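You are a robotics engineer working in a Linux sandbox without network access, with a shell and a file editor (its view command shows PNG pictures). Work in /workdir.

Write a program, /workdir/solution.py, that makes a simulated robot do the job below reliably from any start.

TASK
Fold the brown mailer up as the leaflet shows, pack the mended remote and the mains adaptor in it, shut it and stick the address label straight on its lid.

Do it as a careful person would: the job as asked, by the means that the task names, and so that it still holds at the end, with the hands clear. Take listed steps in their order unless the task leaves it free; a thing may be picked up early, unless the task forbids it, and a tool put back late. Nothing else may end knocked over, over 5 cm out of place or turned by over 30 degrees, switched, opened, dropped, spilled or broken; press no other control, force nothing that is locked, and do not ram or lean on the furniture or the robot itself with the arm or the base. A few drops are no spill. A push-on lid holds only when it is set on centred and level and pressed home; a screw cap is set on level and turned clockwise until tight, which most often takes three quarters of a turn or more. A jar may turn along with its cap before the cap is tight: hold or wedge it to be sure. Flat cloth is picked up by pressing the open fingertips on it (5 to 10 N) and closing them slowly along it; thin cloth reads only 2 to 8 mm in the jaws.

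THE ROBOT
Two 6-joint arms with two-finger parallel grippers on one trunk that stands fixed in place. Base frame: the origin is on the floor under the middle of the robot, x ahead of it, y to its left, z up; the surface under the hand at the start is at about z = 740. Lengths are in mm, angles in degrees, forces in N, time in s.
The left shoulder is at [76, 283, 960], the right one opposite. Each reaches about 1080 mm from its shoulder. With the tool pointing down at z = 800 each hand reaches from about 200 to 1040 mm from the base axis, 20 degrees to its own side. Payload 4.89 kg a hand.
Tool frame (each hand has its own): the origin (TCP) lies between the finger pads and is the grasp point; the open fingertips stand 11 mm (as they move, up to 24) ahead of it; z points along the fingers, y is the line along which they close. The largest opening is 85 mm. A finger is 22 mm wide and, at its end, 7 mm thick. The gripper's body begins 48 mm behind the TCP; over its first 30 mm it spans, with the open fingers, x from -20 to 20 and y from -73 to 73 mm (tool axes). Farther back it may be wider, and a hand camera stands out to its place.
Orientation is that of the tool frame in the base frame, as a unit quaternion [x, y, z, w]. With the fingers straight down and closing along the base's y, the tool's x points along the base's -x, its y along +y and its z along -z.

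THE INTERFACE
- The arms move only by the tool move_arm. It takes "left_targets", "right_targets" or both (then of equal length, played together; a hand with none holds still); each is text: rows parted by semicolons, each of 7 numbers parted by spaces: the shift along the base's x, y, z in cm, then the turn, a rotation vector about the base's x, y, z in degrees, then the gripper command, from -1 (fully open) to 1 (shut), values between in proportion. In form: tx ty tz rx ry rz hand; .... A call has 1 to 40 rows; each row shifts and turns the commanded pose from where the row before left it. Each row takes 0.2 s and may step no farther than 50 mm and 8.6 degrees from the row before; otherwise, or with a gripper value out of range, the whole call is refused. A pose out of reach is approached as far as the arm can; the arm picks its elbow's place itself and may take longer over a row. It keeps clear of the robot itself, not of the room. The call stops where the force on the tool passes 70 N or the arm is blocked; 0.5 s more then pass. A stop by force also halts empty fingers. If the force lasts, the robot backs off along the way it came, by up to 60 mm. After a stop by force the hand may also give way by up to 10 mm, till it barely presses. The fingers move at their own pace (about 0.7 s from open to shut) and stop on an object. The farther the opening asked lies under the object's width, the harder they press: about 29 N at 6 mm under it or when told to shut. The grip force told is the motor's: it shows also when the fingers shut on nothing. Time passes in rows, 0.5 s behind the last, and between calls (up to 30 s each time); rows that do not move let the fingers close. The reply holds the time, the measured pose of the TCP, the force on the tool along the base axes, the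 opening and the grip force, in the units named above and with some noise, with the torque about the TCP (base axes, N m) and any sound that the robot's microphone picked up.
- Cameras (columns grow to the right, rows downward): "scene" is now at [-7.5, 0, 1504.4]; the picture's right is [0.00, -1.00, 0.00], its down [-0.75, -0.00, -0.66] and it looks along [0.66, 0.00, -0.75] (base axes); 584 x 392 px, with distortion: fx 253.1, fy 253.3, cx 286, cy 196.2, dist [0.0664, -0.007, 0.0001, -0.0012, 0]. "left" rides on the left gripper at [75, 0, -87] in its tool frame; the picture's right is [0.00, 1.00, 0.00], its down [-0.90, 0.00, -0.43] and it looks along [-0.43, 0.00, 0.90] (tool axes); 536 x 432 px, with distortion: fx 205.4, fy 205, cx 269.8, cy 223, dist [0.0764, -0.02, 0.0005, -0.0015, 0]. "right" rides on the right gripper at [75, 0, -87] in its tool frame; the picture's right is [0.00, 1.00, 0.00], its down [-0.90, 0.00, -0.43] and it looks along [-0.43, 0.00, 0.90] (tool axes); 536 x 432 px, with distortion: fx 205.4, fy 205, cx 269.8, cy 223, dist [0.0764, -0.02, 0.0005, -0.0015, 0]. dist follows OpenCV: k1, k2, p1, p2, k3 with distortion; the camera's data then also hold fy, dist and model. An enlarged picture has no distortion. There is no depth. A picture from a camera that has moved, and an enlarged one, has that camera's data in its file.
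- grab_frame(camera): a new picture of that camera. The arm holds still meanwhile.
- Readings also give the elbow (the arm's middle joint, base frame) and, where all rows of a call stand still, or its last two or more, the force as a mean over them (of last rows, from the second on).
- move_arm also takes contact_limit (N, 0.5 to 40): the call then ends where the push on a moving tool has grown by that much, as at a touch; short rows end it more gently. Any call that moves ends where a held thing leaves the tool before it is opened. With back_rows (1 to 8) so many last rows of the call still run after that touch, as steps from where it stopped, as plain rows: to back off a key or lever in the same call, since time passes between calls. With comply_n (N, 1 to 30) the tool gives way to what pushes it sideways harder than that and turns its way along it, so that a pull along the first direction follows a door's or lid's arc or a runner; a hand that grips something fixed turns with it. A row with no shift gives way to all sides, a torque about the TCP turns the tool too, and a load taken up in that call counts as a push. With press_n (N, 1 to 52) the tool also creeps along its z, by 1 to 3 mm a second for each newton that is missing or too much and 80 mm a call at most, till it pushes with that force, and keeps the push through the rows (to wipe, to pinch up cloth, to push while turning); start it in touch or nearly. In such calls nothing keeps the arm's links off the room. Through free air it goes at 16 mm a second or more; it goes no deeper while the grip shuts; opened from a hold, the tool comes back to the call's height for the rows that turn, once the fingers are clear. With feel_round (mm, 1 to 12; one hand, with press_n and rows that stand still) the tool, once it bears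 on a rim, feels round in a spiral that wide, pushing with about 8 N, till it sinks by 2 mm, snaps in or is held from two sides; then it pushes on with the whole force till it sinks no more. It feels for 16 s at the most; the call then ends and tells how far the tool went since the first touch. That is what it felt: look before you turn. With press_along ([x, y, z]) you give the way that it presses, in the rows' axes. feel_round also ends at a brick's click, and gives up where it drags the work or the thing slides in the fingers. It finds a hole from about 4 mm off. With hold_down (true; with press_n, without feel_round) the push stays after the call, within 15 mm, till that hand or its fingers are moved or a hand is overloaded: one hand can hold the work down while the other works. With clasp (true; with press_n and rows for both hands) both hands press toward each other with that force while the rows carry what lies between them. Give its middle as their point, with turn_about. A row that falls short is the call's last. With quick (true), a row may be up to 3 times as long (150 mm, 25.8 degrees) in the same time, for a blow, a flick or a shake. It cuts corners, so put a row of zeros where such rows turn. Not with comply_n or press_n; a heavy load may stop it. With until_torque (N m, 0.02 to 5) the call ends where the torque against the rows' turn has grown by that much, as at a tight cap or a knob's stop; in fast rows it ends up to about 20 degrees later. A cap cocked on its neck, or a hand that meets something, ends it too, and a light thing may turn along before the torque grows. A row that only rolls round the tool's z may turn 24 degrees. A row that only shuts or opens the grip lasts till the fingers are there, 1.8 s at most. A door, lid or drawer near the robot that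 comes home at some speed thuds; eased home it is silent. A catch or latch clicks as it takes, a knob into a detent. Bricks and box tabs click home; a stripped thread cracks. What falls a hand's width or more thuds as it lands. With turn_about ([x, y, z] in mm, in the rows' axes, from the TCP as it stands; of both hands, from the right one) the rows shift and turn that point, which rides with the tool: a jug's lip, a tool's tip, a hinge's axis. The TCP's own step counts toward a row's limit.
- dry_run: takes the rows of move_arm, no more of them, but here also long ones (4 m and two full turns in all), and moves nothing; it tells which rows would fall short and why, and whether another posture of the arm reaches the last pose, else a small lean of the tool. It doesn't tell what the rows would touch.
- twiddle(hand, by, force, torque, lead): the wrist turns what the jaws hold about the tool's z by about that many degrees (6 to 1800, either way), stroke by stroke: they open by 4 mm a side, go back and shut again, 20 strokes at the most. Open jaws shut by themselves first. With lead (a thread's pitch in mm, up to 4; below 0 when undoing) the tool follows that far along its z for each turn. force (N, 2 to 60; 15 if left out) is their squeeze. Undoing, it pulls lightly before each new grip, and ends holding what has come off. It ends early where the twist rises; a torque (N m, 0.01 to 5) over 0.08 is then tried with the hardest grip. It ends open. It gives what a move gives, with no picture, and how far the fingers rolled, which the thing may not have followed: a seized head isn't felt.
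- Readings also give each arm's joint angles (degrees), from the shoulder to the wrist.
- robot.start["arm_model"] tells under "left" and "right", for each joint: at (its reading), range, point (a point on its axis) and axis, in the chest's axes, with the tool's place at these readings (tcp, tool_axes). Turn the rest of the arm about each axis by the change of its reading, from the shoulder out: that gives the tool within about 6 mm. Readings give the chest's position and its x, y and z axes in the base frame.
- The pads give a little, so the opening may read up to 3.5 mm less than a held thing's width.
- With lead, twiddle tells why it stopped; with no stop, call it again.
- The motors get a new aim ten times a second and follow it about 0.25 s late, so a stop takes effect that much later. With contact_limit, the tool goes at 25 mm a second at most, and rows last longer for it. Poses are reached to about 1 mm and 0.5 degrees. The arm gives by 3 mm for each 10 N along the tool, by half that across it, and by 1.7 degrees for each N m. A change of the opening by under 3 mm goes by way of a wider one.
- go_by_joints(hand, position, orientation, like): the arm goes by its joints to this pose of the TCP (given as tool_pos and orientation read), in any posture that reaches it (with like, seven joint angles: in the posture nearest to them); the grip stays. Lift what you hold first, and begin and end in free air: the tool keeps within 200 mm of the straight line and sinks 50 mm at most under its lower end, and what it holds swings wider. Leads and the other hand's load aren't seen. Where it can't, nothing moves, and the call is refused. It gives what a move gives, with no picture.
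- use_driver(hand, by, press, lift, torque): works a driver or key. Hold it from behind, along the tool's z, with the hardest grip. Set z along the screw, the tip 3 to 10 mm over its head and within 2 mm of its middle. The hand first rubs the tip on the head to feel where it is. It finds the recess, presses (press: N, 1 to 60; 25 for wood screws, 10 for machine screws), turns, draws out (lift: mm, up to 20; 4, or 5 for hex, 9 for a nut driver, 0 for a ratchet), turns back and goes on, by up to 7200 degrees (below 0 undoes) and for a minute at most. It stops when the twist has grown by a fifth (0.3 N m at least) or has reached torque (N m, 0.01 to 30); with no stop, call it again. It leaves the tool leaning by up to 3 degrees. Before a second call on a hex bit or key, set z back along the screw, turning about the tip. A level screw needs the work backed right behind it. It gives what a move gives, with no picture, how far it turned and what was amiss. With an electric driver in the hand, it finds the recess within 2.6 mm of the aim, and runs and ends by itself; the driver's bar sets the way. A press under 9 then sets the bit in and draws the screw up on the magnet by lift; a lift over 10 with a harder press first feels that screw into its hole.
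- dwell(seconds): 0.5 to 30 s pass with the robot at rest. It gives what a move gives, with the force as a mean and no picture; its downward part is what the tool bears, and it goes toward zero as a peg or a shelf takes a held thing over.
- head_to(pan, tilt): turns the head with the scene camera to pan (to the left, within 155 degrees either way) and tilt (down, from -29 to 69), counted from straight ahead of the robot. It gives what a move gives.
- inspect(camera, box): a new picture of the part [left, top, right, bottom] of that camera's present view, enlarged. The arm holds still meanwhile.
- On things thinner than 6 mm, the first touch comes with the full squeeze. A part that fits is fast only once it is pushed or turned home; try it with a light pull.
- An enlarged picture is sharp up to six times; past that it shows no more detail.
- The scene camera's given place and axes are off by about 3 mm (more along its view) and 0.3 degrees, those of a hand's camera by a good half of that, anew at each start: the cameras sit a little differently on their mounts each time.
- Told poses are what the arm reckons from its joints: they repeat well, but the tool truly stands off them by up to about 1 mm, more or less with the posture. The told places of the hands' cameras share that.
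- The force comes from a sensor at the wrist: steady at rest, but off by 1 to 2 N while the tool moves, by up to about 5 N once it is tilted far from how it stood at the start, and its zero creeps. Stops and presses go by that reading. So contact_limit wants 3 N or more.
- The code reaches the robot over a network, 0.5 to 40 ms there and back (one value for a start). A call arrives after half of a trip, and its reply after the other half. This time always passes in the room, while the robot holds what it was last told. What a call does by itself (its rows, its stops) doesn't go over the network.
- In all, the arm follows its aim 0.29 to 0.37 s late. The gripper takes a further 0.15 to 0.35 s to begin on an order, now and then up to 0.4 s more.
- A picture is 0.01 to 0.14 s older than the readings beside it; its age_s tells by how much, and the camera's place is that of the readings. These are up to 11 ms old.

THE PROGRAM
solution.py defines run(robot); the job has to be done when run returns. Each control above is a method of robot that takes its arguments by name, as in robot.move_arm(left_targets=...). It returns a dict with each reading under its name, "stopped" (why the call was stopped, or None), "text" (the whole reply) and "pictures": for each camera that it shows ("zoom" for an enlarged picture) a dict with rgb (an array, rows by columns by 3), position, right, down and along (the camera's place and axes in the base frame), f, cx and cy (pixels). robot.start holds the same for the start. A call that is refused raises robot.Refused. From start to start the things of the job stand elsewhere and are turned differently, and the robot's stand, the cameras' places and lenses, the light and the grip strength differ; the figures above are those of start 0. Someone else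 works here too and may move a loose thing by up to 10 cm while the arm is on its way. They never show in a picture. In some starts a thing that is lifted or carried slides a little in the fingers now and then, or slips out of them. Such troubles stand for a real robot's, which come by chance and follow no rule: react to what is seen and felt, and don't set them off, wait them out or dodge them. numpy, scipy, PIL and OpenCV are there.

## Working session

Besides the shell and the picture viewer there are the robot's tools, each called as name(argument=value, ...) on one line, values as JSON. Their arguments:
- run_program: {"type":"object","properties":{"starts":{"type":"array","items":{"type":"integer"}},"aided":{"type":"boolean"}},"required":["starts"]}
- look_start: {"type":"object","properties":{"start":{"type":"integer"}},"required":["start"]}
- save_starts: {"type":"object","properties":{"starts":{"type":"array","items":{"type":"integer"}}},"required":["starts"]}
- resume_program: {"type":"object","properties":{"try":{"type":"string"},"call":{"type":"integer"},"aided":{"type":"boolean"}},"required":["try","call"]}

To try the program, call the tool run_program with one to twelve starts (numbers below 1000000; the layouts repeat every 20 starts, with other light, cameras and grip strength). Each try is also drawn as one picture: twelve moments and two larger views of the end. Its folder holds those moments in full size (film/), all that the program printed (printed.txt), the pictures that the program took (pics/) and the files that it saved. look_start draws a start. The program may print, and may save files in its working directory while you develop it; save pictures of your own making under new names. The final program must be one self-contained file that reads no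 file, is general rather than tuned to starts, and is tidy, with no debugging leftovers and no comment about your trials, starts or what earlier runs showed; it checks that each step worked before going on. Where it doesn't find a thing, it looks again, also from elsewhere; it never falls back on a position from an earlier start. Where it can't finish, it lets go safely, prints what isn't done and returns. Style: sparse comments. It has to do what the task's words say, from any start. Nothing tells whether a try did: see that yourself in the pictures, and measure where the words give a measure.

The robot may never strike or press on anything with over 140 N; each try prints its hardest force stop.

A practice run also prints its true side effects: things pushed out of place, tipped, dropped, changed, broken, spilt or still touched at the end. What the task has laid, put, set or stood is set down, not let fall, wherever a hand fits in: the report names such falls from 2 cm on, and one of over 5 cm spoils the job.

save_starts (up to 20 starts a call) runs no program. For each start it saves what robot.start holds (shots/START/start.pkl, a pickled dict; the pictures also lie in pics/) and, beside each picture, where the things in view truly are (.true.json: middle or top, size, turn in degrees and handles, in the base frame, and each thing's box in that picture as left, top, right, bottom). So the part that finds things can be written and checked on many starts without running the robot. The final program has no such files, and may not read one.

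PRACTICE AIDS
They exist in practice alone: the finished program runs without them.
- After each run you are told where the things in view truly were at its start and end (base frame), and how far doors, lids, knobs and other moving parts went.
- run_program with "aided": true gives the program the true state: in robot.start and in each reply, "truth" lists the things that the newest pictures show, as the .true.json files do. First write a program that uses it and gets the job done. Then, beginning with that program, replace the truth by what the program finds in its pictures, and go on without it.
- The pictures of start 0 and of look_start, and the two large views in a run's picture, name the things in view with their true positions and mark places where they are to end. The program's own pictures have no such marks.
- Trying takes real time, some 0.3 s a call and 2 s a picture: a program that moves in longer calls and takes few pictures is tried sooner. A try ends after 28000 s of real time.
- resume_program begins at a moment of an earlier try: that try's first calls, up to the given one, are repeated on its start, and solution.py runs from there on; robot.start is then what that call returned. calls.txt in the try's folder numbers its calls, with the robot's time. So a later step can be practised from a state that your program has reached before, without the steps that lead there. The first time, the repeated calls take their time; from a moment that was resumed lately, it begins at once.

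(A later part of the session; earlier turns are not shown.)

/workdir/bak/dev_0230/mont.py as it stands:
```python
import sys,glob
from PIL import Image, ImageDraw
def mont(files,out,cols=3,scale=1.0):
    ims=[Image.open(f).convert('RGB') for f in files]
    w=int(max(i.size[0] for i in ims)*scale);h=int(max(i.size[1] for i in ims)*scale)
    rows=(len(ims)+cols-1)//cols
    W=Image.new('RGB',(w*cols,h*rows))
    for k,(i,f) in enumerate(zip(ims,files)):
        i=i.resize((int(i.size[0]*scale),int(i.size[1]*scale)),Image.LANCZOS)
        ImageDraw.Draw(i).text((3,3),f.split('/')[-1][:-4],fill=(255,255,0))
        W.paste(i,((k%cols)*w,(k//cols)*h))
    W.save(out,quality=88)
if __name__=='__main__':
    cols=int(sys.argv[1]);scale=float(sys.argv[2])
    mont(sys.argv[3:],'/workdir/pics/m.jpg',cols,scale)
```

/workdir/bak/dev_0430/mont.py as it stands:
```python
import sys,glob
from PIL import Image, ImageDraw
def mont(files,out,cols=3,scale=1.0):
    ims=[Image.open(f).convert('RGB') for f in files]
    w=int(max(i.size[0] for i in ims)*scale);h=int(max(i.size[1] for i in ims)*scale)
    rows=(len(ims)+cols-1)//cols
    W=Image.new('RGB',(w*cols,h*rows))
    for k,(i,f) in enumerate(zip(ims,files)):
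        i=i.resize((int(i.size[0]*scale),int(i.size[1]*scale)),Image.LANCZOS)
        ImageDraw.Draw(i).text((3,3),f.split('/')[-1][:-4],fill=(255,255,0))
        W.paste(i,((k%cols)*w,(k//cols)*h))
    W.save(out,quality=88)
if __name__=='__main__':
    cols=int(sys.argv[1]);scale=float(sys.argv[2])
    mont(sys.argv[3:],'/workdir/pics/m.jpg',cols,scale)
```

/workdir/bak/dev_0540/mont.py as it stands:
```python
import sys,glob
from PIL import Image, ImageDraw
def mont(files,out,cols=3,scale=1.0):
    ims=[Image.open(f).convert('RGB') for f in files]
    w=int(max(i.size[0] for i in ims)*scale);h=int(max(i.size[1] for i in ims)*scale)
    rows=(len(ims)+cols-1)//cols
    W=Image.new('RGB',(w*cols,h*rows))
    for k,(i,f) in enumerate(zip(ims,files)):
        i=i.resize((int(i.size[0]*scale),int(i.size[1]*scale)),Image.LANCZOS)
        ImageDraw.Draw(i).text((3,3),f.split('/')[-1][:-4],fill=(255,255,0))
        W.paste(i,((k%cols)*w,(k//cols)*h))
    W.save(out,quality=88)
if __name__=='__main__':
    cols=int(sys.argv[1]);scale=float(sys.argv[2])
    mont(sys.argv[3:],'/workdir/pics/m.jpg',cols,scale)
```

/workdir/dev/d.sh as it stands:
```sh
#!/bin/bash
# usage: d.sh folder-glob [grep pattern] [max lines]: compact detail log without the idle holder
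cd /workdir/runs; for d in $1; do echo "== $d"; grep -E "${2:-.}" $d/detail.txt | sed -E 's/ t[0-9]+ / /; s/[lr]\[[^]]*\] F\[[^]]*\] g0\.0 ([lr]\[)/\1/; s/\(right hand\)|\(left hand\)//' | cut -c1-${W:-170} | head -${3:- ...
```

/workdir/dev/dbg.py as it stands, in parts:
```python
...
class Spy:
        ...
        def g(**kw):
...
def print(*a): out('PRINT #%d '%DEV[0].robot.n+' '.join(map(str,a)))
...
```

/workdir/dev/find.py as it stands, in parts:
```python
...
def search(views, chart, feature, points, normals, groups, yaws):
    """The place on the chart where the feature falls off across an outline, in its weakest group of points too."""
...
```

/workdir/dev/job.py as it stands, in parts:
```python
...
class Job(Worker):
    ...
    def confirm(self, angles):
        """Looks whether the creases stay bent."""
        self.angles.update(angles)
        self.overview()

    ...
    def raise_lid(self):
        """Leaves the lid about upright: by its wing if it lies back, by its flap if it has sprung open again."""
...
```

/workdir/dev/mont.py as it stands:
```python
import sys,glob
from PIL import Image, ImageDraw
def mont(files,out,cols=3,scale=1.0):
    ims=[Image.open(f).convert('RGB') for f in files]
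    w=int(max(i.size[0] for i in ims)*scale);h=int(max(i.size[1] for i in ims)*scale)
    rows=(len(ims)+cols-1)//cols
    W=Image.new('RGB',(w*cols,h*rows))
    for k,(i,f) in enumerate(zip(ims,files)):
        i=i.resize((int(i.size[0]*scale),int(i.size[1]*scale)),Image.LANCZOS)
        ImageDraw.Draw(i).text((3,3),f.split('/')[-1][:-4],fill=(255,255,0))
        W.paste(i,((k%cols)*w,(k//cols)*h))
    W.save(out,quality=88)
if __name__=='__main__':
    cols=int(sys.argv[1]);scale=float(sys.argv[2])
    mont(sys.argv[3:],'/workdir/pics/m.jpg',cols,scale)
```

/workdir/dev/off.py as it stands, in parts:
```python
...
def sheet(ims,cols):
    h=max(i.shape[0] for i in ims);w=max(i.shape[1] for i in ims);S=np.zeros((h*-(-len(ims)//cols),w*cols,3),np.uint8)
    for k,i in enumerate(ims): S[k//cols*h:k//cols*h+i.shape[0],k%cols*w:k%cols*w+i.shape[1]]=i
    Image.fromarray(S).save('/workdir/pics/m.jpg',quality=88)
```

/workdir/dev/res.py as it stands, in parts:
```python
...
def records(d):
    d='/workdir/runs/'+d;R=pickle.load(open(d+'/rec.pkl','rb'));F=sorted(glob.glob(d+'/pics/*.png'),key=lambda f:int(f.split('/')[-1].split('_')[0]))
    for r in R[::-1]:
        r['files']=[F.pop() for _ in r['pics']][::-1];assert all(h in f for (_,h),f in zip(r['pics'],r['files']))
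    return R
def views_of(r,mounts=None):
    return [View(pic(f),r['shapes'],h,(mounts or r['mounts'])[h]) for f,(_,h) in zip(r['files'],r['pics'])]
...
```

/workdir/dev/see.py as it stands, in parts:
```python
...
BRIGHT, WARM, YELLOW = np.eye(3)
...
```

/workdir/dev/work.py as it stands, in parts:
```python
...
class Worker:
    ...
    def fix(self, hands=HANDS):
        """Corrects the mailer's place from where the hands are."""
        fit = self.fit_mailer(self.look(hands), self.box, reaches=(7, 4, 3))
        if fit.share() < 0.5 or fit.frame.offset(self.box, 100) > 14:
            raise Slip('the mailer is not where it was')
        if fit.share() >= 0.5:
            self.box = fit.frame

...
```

```bash
cd /workdir
W=230 dev/d.sh "056_start1 056_start6" "stick_label|peel" 26 | sed 's/stick_label\///'; W=150 dev/d.sh 061_start7 "^#4(69|7[0-3]) "
```

```text
== 056_start1
#538 peel_label/travel r[252.3 288.1 189.7] F[-1 1 0] g0.0 box[0. -0.2]-1.1 lab[242.1 324.8 75.]+22/0 z[814.0, 816.0] 
#539 peel_label box[0. -0.2]-1.1 lab[242.1 324.8 75.]+22/0 z[814.0, 816.0] 
#541 peel_label/travel r[294.1 290.1 130.] F[0 4 1] g22.0 box[0. -0.2]-1.1 lab[242.1 324.8 75.]+22/0 z[814.0, 816.0] 
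#542 peel_label/settle r[293.8 290. 74.9] F[0 4 1] g22.0 box[0. -0.2]-1.1 RiW=88 lab[242.1 324.8 75.]+22/0 z[814.0, 816.0] 
#543 peel_label/settle r[295.3 289.4 74.7] F[0 4 1] g22.0 box[0. -0.2]-1.1 lab[242.1 324.8 75.]+22/0 z[814.0, 816.0] 
#544 peel_label/settle r[286. 311.5 77.6] F[0 4 1] g22.0 box[0. -0.2]-1.1 lab[242.1 324.8 75.]+22/0 z[814.0, 816.0] 
#545 peel_label/settle r[286.3 309.2 86.4] F[0 4 0] g22.0 box[0. -0.2]-1.1 lab[242.1 324.8 79.]+22/0 z[814.0, 823.0] 
#546 peel_label/grip r[286.2 309.3 86.5] F[0 4 1] g0.4 box[0. -0.2]-1.1 lab[241.3 326.9 84.]+22/0 z[814.0, 833.0] 
#547 peel_label r[281.4 320.6 94.3] F[-1 0 -2] g0.4 box[0. -0.2]-1.1 lab[239.4 328.1 90.]+22/0 z[814.0, 846.0] 
#548 peel_label r[281.3 320.7 94.4] F[-1 -1 -4] g0.4 box[0. -0.2]-1.1 lab[239.4 328.1 90.]+22/0 z[814.0, 846.0] 
#549 peel_label r[282.7 322.5 99.6] F[-1 2 0] g0.4 box[0. -0.2]-1.1 lab[241.6 329.9 93.]+22/9 z[815.0, 852.0] 
#550 peel_label r[283.2 322.2 102.1] F[-1 1 0] g0.4 box[0. -0.2]-1.1 lab[242.6 329.8 95.]+22/12 z[815.0, 854.0] 
#551 peel_label r[283. 322.6 106.7] F[0 1 0] g0.4 box[0. -0.2]-1.1 lab[242.6 329.8 97.]+21/17 z[815.0, 859.0] 
#552 peel_label r[281.2 321.7 194.1] F[0 2 0] g0.4 box[0. -0.2]-1.1 lab[247.7 311.1 160.]+23/84 z[854.0, 946.0] 
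#553 travel r[56.4 -0.2 188.9] F[-1 4 1] g0.4 box[0. -0.2]-1.1 bW=91 lab[22.4 20.5 164.]+5/48 z[867.0, 940.0] 
#554 fix box[0. -0.2]-1.1 lab[23.3 19.4 164.]+5/48 z[867.0, 940.0] 
** fix #555 [0. -0.2]-1.1>[1.3 0.3]-0.7 0.78/248
#556 stick_label r[55.6 -0.7 127.2] F[-1 4 1] g0.4 box[1.3 0.3]-0.7 lab[21.4 20.4 103.]+4/47 z[808.0, 878.0] 
#557 stick_label r[55.6 -30.2 76.3] F[0 4 2] g0.4 box[1.3 0.3]-0.7 lab[19.5 1.5 74.]+0/2 z[804.0, 823.0] 
#558 stick_label r[56. -26.8 80.3] F[-2 3 1] g10.0 box[2.4 1.2]-0.7 lab[19.6 2.5 74.]+0/2 z[804.0, 823.0] 
#559 let_go/grip r[56. -26.8 80.3] F[-1 3 1] g10.0 box[2.4 1.2]-0.7 lab[19.6 2.5 74.]+0/2 z[804.0, 823.0] 
** JUMP #560 let_go/see brown mailer [521.0, 169.0, 741.0]->[506.0, 164.0, 741.0] yaw -85.0->-92.0
** JUMP #560 let_go/see mended remote [546.0, 170.0, 751.0]->[532.0, 162.0, 751.0] yaw -174.0->179.0
** JUMP #560 let_go/see mains adaptor [501.0, 170.0, 754.0]->[487.0, 167.0, 754.0] yaw 6.0->-1.0
#560 let_go r[55.5 -63.8 106.4] F[-1 3 1] g10.0 box[5.9 -14.2]-7.7 lab[24.7 -17.1 67.]-7/2 z[804.0, 809.0] 
#561 stick_label box[5.9 -14.2]-7.7 lab[24.7 -17.1 67.]-7/2 z[804.0, 809.0] 
== 056_start6
#487 peel_label/travel r[325.8 244.8 190.3] F[0 0 0] g0.0 box[-1.1 -1.2]+0.1 lab[318.2 265.4 75.]+15/0 z[814.0, 816.0] 
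#488 peel_label box[-1.1 -1.2]+0.1 lab[318.2 265.4 75.]+15/0 z[814.0, 816.0] 
#490 peel_label/travel r[369.5 222.5 130.9] F[2 -1 -2] g21.1 box[-1.1 -1.2]+0.1 lab[318.2 265.4 75.]+15/0 z[814.0, 816.0] 
#491 peel_label/settle r[369.7 222.6 75.7] F[2 -2 -2] g21.1 box[-1.1 -1.2]+0.1 lab[318.2 265.4 75.]+15/0 z[814.0, 816.0] 
#492 peel_label/settle r[368.2 224. 74.5] F[2 -1 -2] g21.1 box[-1.1 -1.2]+0.1 lab[318.2 265.4 75.]+15/0 z[814.0, 816.0] 
#493 peel_label/settle r[362.7 247.4 77.5] F[3 -2 -2] g21.1 box[-1.1 -1.2]+0.1 lab[318.2 265.4 76.]+15/0 z[814.0, 818.0] 
#494 peel_label/settle r[363.5 244.9 86.7] F[1 -1 -2] g21.1 box[-1.1 -1.2]+0.1 lab[318.6 266.4 79.]+15/0 z[814.0, 825.0] 
#495 peel_label/grip r[363.4 244.7 86.3] F[2 -2 -2] g0.3 box[-1.1 -1.2]+0.1 lab[317.6 266.8 84.]+15/0 z[814.0, 834.0] 
#496 peel_label r[359. 260. 94.7] F[0 -3 -2] g0.3 box[-1.1 -1.2]+0.1 lab[317.6 266.8 90.]+15/0 z[814.0, 846.0] 
#497 peel_label r[359. 259.9 94.7] F[-1 -3 -4] g0.3 box[-1.1 -1.2]+0.1 lab[317.6 266.8 90.]+15/0 z[814.0, 846.0] 
#498 peel_label r[360.2 261. 98.6] F[0 0 0] g0.3 box[-1.1 -1.2]+0.1 lab[319.8 269.1 93.]+15/6 z[815.0, 850.0] 
#499 peel_label r[360.3 261.1 101.9] F[0 0 1] g0.3 box[-1.1 -1.2]+0.1 lab[320.7 268.7 94.]+15/11 z[815.0, 853.0] 
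#500 peel_label r[360.9 261. 107.4] F[0 0 0] g0.3 box[-1.1 -1.2]+0.1 lab[320.7 268.7 97.]+14/17 z[815.0, 859.0] 
#501 peel_label r[359.6 260.9 194.5] F[0 0 -1] g0.3 box[-1.1 -1.2]+0.1 lab[323.2 252.2 160.]+15/89 z[853.0, 947.0] 
#502 travel r[55.9 0. 189.5] F[2 -2 -2] g0.3 box[-1.1 -1.2]+0.1 bW=91 lab[19.4 20.4 164.]+7/49 z[867.0, 940.0] 
#503 fix box[-1.1 -1.2]+0.1 lab[19.8 21.3 163.]+7/48 z[867.0, 940.0] 
fix #504 [-1.1 -1.2]+0.1>[-0.2 -1.4]-0.2 0.86/292
#505 stick_label r[55.9 0.2 127.2] F[2 -1 0] g0.3 box[-0.2 -1.4]-0.2 lab[19.4 22.7 103.]+5/47 z[808.0, 878.0] 
#506 stick_label r[56.1 -28.6 77.1] F[1 -1 1] g0.3 box[-0.2 -1.4]-0.2 lab[18.3 5.6 74.]+2/2 z[804.0, 823.0] 
#507 stick_label r[56. -25.9 80.9] F[1 -2 -2] g9.9 box[0.2 -0.5]-0.2 Lid=89 T=90 lab[18.3 5.6 75.]+2/0 z[807.0, 823.0] 
#508 let_go/grip r[56. -25.9 80.8] F[1 -2 -1] g9.9 box[0.2 -0.5]-0.2 lab[18.3 5.6 75.]+2/0 z[807.0, 823.0] 
#509 let_go r[55.8 -62.9 106.9] F[1 -2 -1] g9.9 box[1.2 -3.2]-1.2 lab[19.8 1.6 68.]+1/0 z[807.0, 809.0] 
#510 stick_label box[1.2 -3.2]-1.2 lab[19.8 1.6 68.]+1/0 z[807.0, 809.0] 
== 061_start7
#469 raise_lid/raise_lid/settle r[9.5 -113.4 132.2] F[0 0 0] g0.0 box[-0.9 0.4]+0.3 
#470 shut_lid/raise_lid/raise_lid r[10. 132. 183.2] F[0 0 0] g0.0 box[1. 11.3]+5.3 Lid=-40 T=31 
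#471 shut_lid/raise_lid/raise_lid l[-105.7 -9.8 64.9] F[1 2 22] g0.0 box[1. 11.3]+5.3 
#472 shut_lid/raise_lid/raise_lid r[9.8 36.2 204.8] F[0 1 0] g0.0 box[1. 11.3]+5.3 Lid=-6 
#473 shut_lid/travel/rise r[10.3 41.9 249.1] F[0 0 0] g0.0 box[1. 17.3]+5.3 
```

```bash
cd /workdir; for s in 1 2 3 6 7 12 15 18; do echo "== $s"; grep "load\[" runs/056_start$s/detail.txt | python3 -c "
import sys,re
last=None
for l in sys.stdin:
    m=re.search(r'load\[([^\]]*)\] tilt(\S+)',l);v=[float(x) for x in m.group(1).split()];t=float(m.group(2))
    if 'pick' in l.split()[2] or last is None or max(abs(a-b) for a,b in zip(v,last))>2.5: print(' '.join(l.split()[:3]),m.group(0),re.findall(r' g[0-9.]+',l),l[l.find('STOP'):][:50].strip() if 'STOP' in l else '')
    last=v
"; done; W=200 dev/d.sh 056_start2 "^#4(3[0-9]|4[0-4]) " | sed 's/box\[[^]]*\]//'
```

```text
== 1
#20 t47 park/park/pick load[0.3 -0. 18.5] tilt0 [' g42.0'] 
#38 t80 park/park/pick load[0.4 0.3 22.8] tilt0 [' g44.0'] 
#431 t900 pack/pick load[-0.8 0.5 18.7] tilt0 [' g42.0'] 
#456 t949 pack/pick load[-0.4 0.2 23.] tilt0 [' g44.0'] 
#457 t951 pack/travel/rise load[-0.1 -0.4 211.2] tilt0 [' g0.0'] STOP row 4 (right hand): the held thing left the t
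#459 t955 pack/travel load[366.2 -268.7 191.6] tilt0 [' g0.0', ' g0.0'] 
#478 t987 pack/pick load[0.2 0.5 22.8] tilt0 [' g44.0'] 
== 2
#20 t50 park/park/pick load[-0.5 0.4 18.3] tilt0 [' g42.0'] 
#37 t84 park/park/pick load[2.2 -0.6 22.] tilt0 [' g44.0'] 
#409 t854 pack/pick load[0.6 -0.7 19.5] tilt0 [' g42.0'] 
#434 t900 pack/pick load[0.1 0.2 23.2] tilt0 [' g44.0'] 
== 3
#20 t49 park/park/pick load[0.6 0.7 18.6] tilt0 [' g42.1'] 
#37 t83 park/park/pick load[0.3 -0.7 22.6] tilt0 [' g44.0'] 
== 6
#20 t49 park/park/pick load[-0.2 -0.3 18.9] tilt0 [' g42.2'] 
#38 t89 park/park/pick load[3. -0.1 22.3] tilt0 [' g43.9'] 
#395 t834 pack/pick load[1.5 0.3 19.3] tilt0 [' g42.2'] 
#422 t886 pack/pick load[2.5 0.3 21.9] tilt0 [' g43.9'] 
== 7
#20 t48 park/park/pick load[0.3 0. 19.2] tilt0 [' g42.1'] 
#37 t80 park/park/pick load[-1.4 -0.5 22.] tilt0 [' g44.0'] 
#366 t767 pack/pick load[-1. -0.1 19.5] tilt0 [' g42.1'] 
#392 t814 pack/pick load[0.1 -0.5 22.5] tilt0 [' g44.0'] 
== 12
#19 t46 park/park/pick load[0.7 0.1 18.7] tilt0 [' g42.0'] 
#20 t48 park/travel/rise load[0.9 0. 23.9] tilt0 [' g42.0'] 
#21 t49 park/park/travel load[-5.1 -10.5 114.5] tilt2 [' g0.0', ' g0.0'] STOP row 7 (right hand): the held thing left the t
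#22 t58 park/park/travel load[-230.5 -409.1 117.2] tilt2 [' g0.0', ' g0.0'] 
#23 t59 park/park/travel load[-296.3 -378.7 117.2] tilt2 [' g0.0', ' g0.0'] 
#41 t96 park/park/pick load[0.2 0.4 17.1] tilt1 [' g42.0'] 
#60 t132 park/park/pick load[1.9 0.4 23.] tilt0 [' g44.1'] 
== 15
#20 t50 park/park/pick load[-0.2 0.4 18.7] tilt0 [' g42.2'] 
#37 t80 park/park/pick load[-0.9 -0.5 22.6] tilt0 [' g43.9'] 
== 18
#20 t48 park/park/pick load[0.8 0.2 19.8] tilt0 [' g41.9'] 
#36 t80 park/park/pick load[0.6 -0.7 23.] tilt0 [' g44.0'] 
== 056_start2
#431 pack/pick/settle l[-309.7 117.9 40.4] F[0 -1 0] g67.2 +0.2 
#432 pack/pick/settle l[-309.6 118.6 17.6] F[0 -1 1] g67.2 +0.2 
#433 pack/pick/grip l[-309.6 118.5 12.6] F[0 -1 1] g44.0 +0.2 
#434 pack/pick l[-309.5 118. 42.5] F[0 -1 -1] g44.0 +0.2 load[0.1 0.2 23.2] tilt0 
#435 pack/travel/rise l[-309.4 118.2 200.5] F[0 -1 -1] g44.0 +0.2 load[0.1 0.5 23.2] tilt0 
#436 pack/travel l[0.4 -17.7 200.4] F[0 0 -1] g44.0 r[242.6 94.7 299.3] F[0 0 1] g0.0 +0.2 load[-0.7 -0.5 23.2] tilt4 
#437 pack/fix +0.2 load[-0.8 -0.4 22.4] tilt4 
#440 pack/set_down/settle l[0.4 -18.4 41.] F[0 -1 -1] g44.0 +0.0 load[-1.2 -0.7 22.8] tilt4 
#441 pack/set_down/settle l[-0.5 -18. 39.5] F[0 -1 -1] g44.0 +0.0 load[-1.2 -0.7 23.3] tilt3 
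#442 pack/set_down/touch l[-0.1 -17.8 32.7] F[0 -1 2] g44.0 +0.0 load[-1.2 0. 22.4] tilt3 STOP row 7 : the force on the tool changed by as much 
#443 set_down/let_go/grip l[-0.2 -17.6 34.2] F[0 0 0] g52.4 +0.0 
#444 pack/set_down/let_go l[-0.2 -12.6 118.3] F[1 -1 0] g52.4 +0.0 
```

```bash
cd /workdir/dev; cat > t1.py <<'E'
from off import *
ims=[]
for s,k in((1,3),(2,6),(3,8),(6,9),(7,10),(12,7),(15,9),(18,8)):
    R=[r for r in records('056_start%d'%s) if r['where'].endswith('overview') and 'drag' not in r['where']];r=R[min(k-2,len(R)-1)]
    v=views_of(r)[s%2];f=r['files'][s%2]
    ims.append(np.array(Image.open(f).convert('RGB'))[40:400,60:440])
    y=np.nan_to_num(v.maps@YELLOW);m=np.median(y[200:260,230:290])
    ims.append(np.repeat(np.uint8(np.clip(128+(y-np.median(y))*900,0,255))[40:400,60:440,None],3,2))
sheet(ims,4)
E
python3 t1.py
```

```text
(no output)
```

View /workdir/pics/m.jpg

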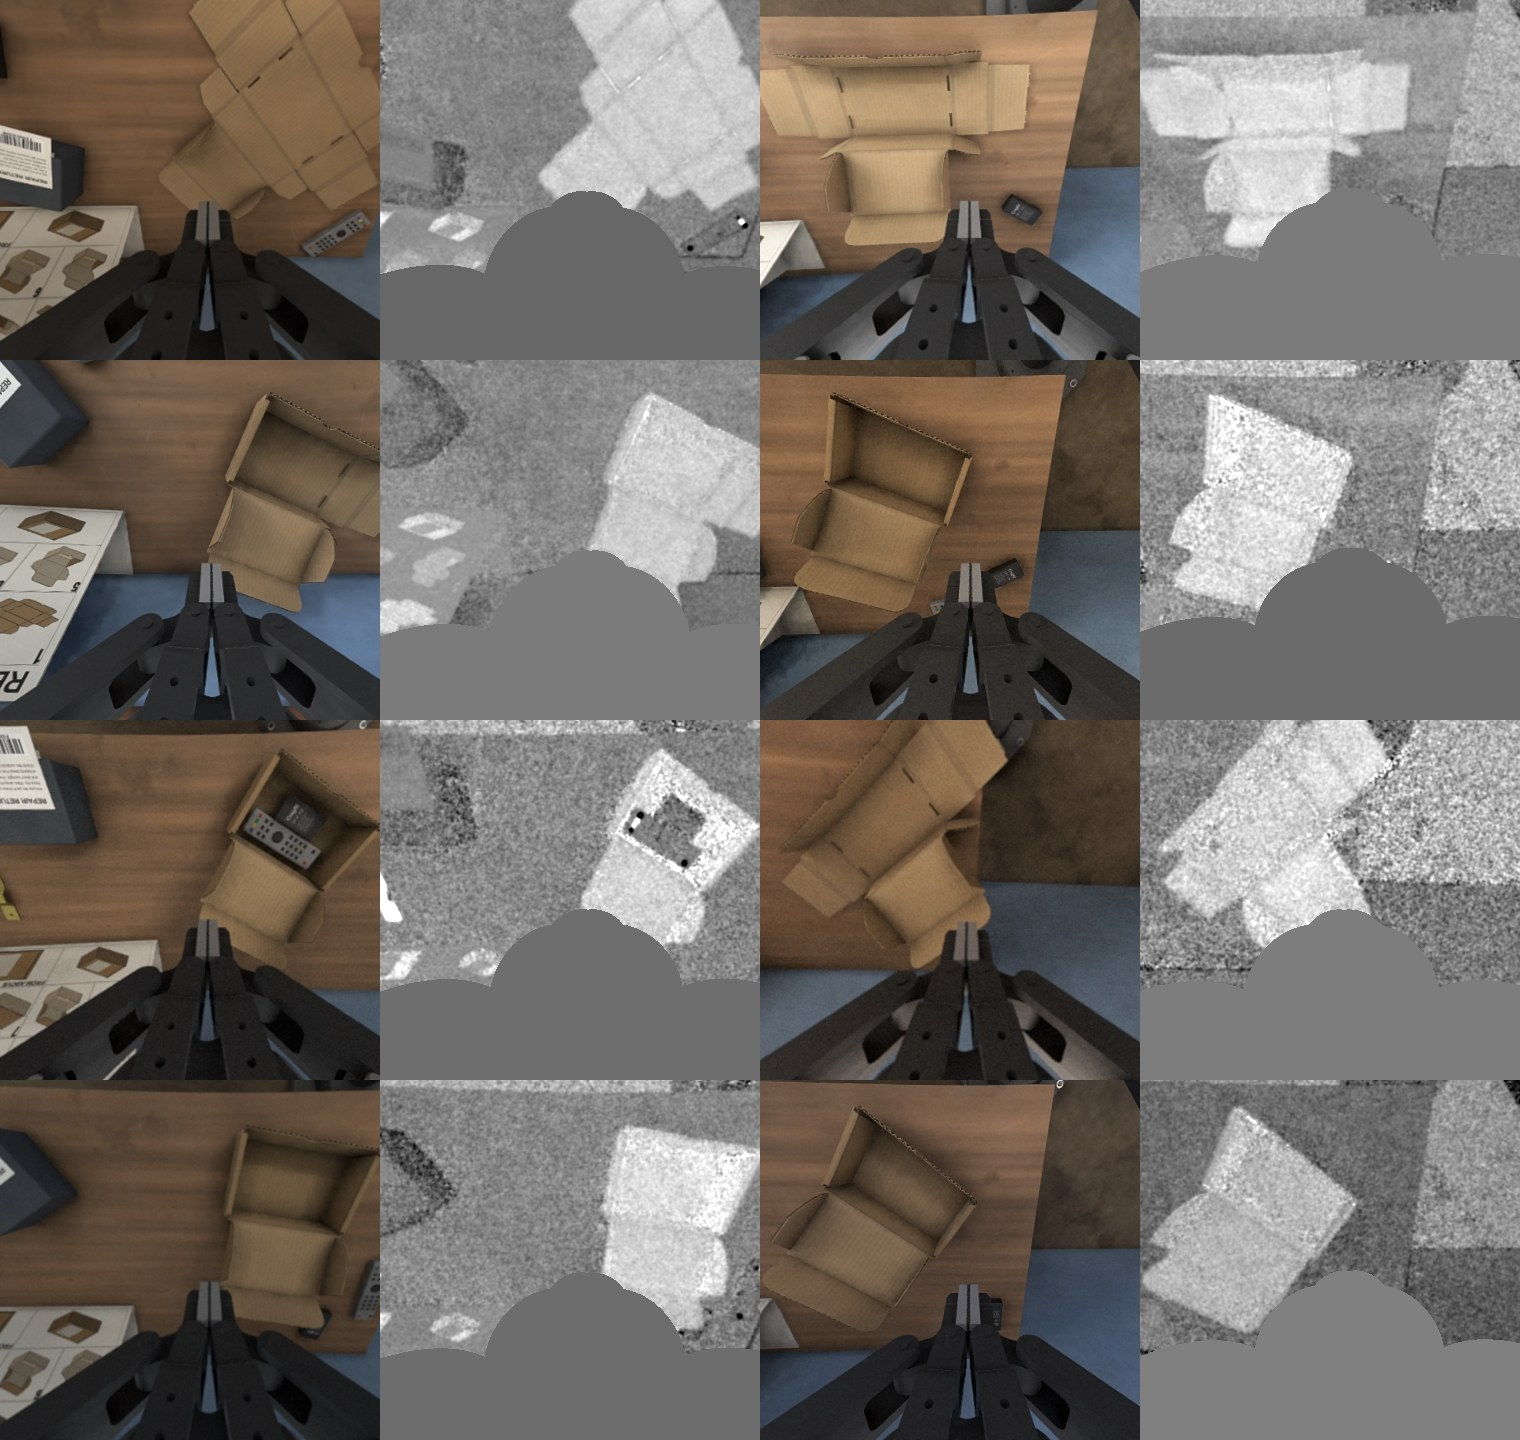

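```bash
cd /workdir; ls dev; wc -l dev/*.py
```

```text
core.py
core2.py
d.sh
data.py
dbg.py
dbg_old.py
e1.py
e10.py
e11.py
e2.py
e3.py
e4.py
e5.py
e6.py
e7.py
e8.py
e9.py
fake.py
feas.py
feas2.py
find.py
fold.py
gr.py
job.py
l.sh
lay.py
lib0.py
mk.sh
mont.py
off.py
ortho.py
pack.py
plan.py
rec.pkl
res.py
see.py
t1.py
t10.py
t2.py
t3.py
t4.py
t5.py
t6.py
t7.py
t8.py
t9.py
tables.pkl
tri.py
work.py
x.py
   265 dev/core.py
   247 dev/core2.py
    17 dev/data.py
    90 dev/dbg.py
    58 dev/dbg_old.py
    21 dev/e1.py
    22 dev/e10.py
    18 dev/e11.py
    33 dev/e2.py
    17 dev/e3.py
    22 dev/e4.py
    31 dev/e5.py
    12 dev/e6.py
     9 dev/e7.py
    11 dev/e8.py
    19 dev/e9.py
    62 dev/fake.py
    50 dev/feas.py
    52 dev/feas2.py
   195 dev/find.py
   274 dev/fold.py
    19 dev/gr.py
   382 dev/job.py
    18 dev/lay.py
    79 dev/lib0.py
    15 dev/mont.py
    25 dev/off.py
    28 dev/ortho.py
    64 dev/pack.py
   162 dev/plan.py
    32 dev/res.py
   104 dev/see.py
     9 dev/t1.py
     5 dev/t10.py
     9 dev/t2.py
    12 dev/t3.py
    16 dev/t4.py
     8 dev/t5.py
    14 dev/t6.py
    13 dev/t7.py
    34 dev/t8.py
     7 dev/t9.py
     9 dev/tri.py
   338 dev/work.py
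    25 dev/x.py
  2952 total
```

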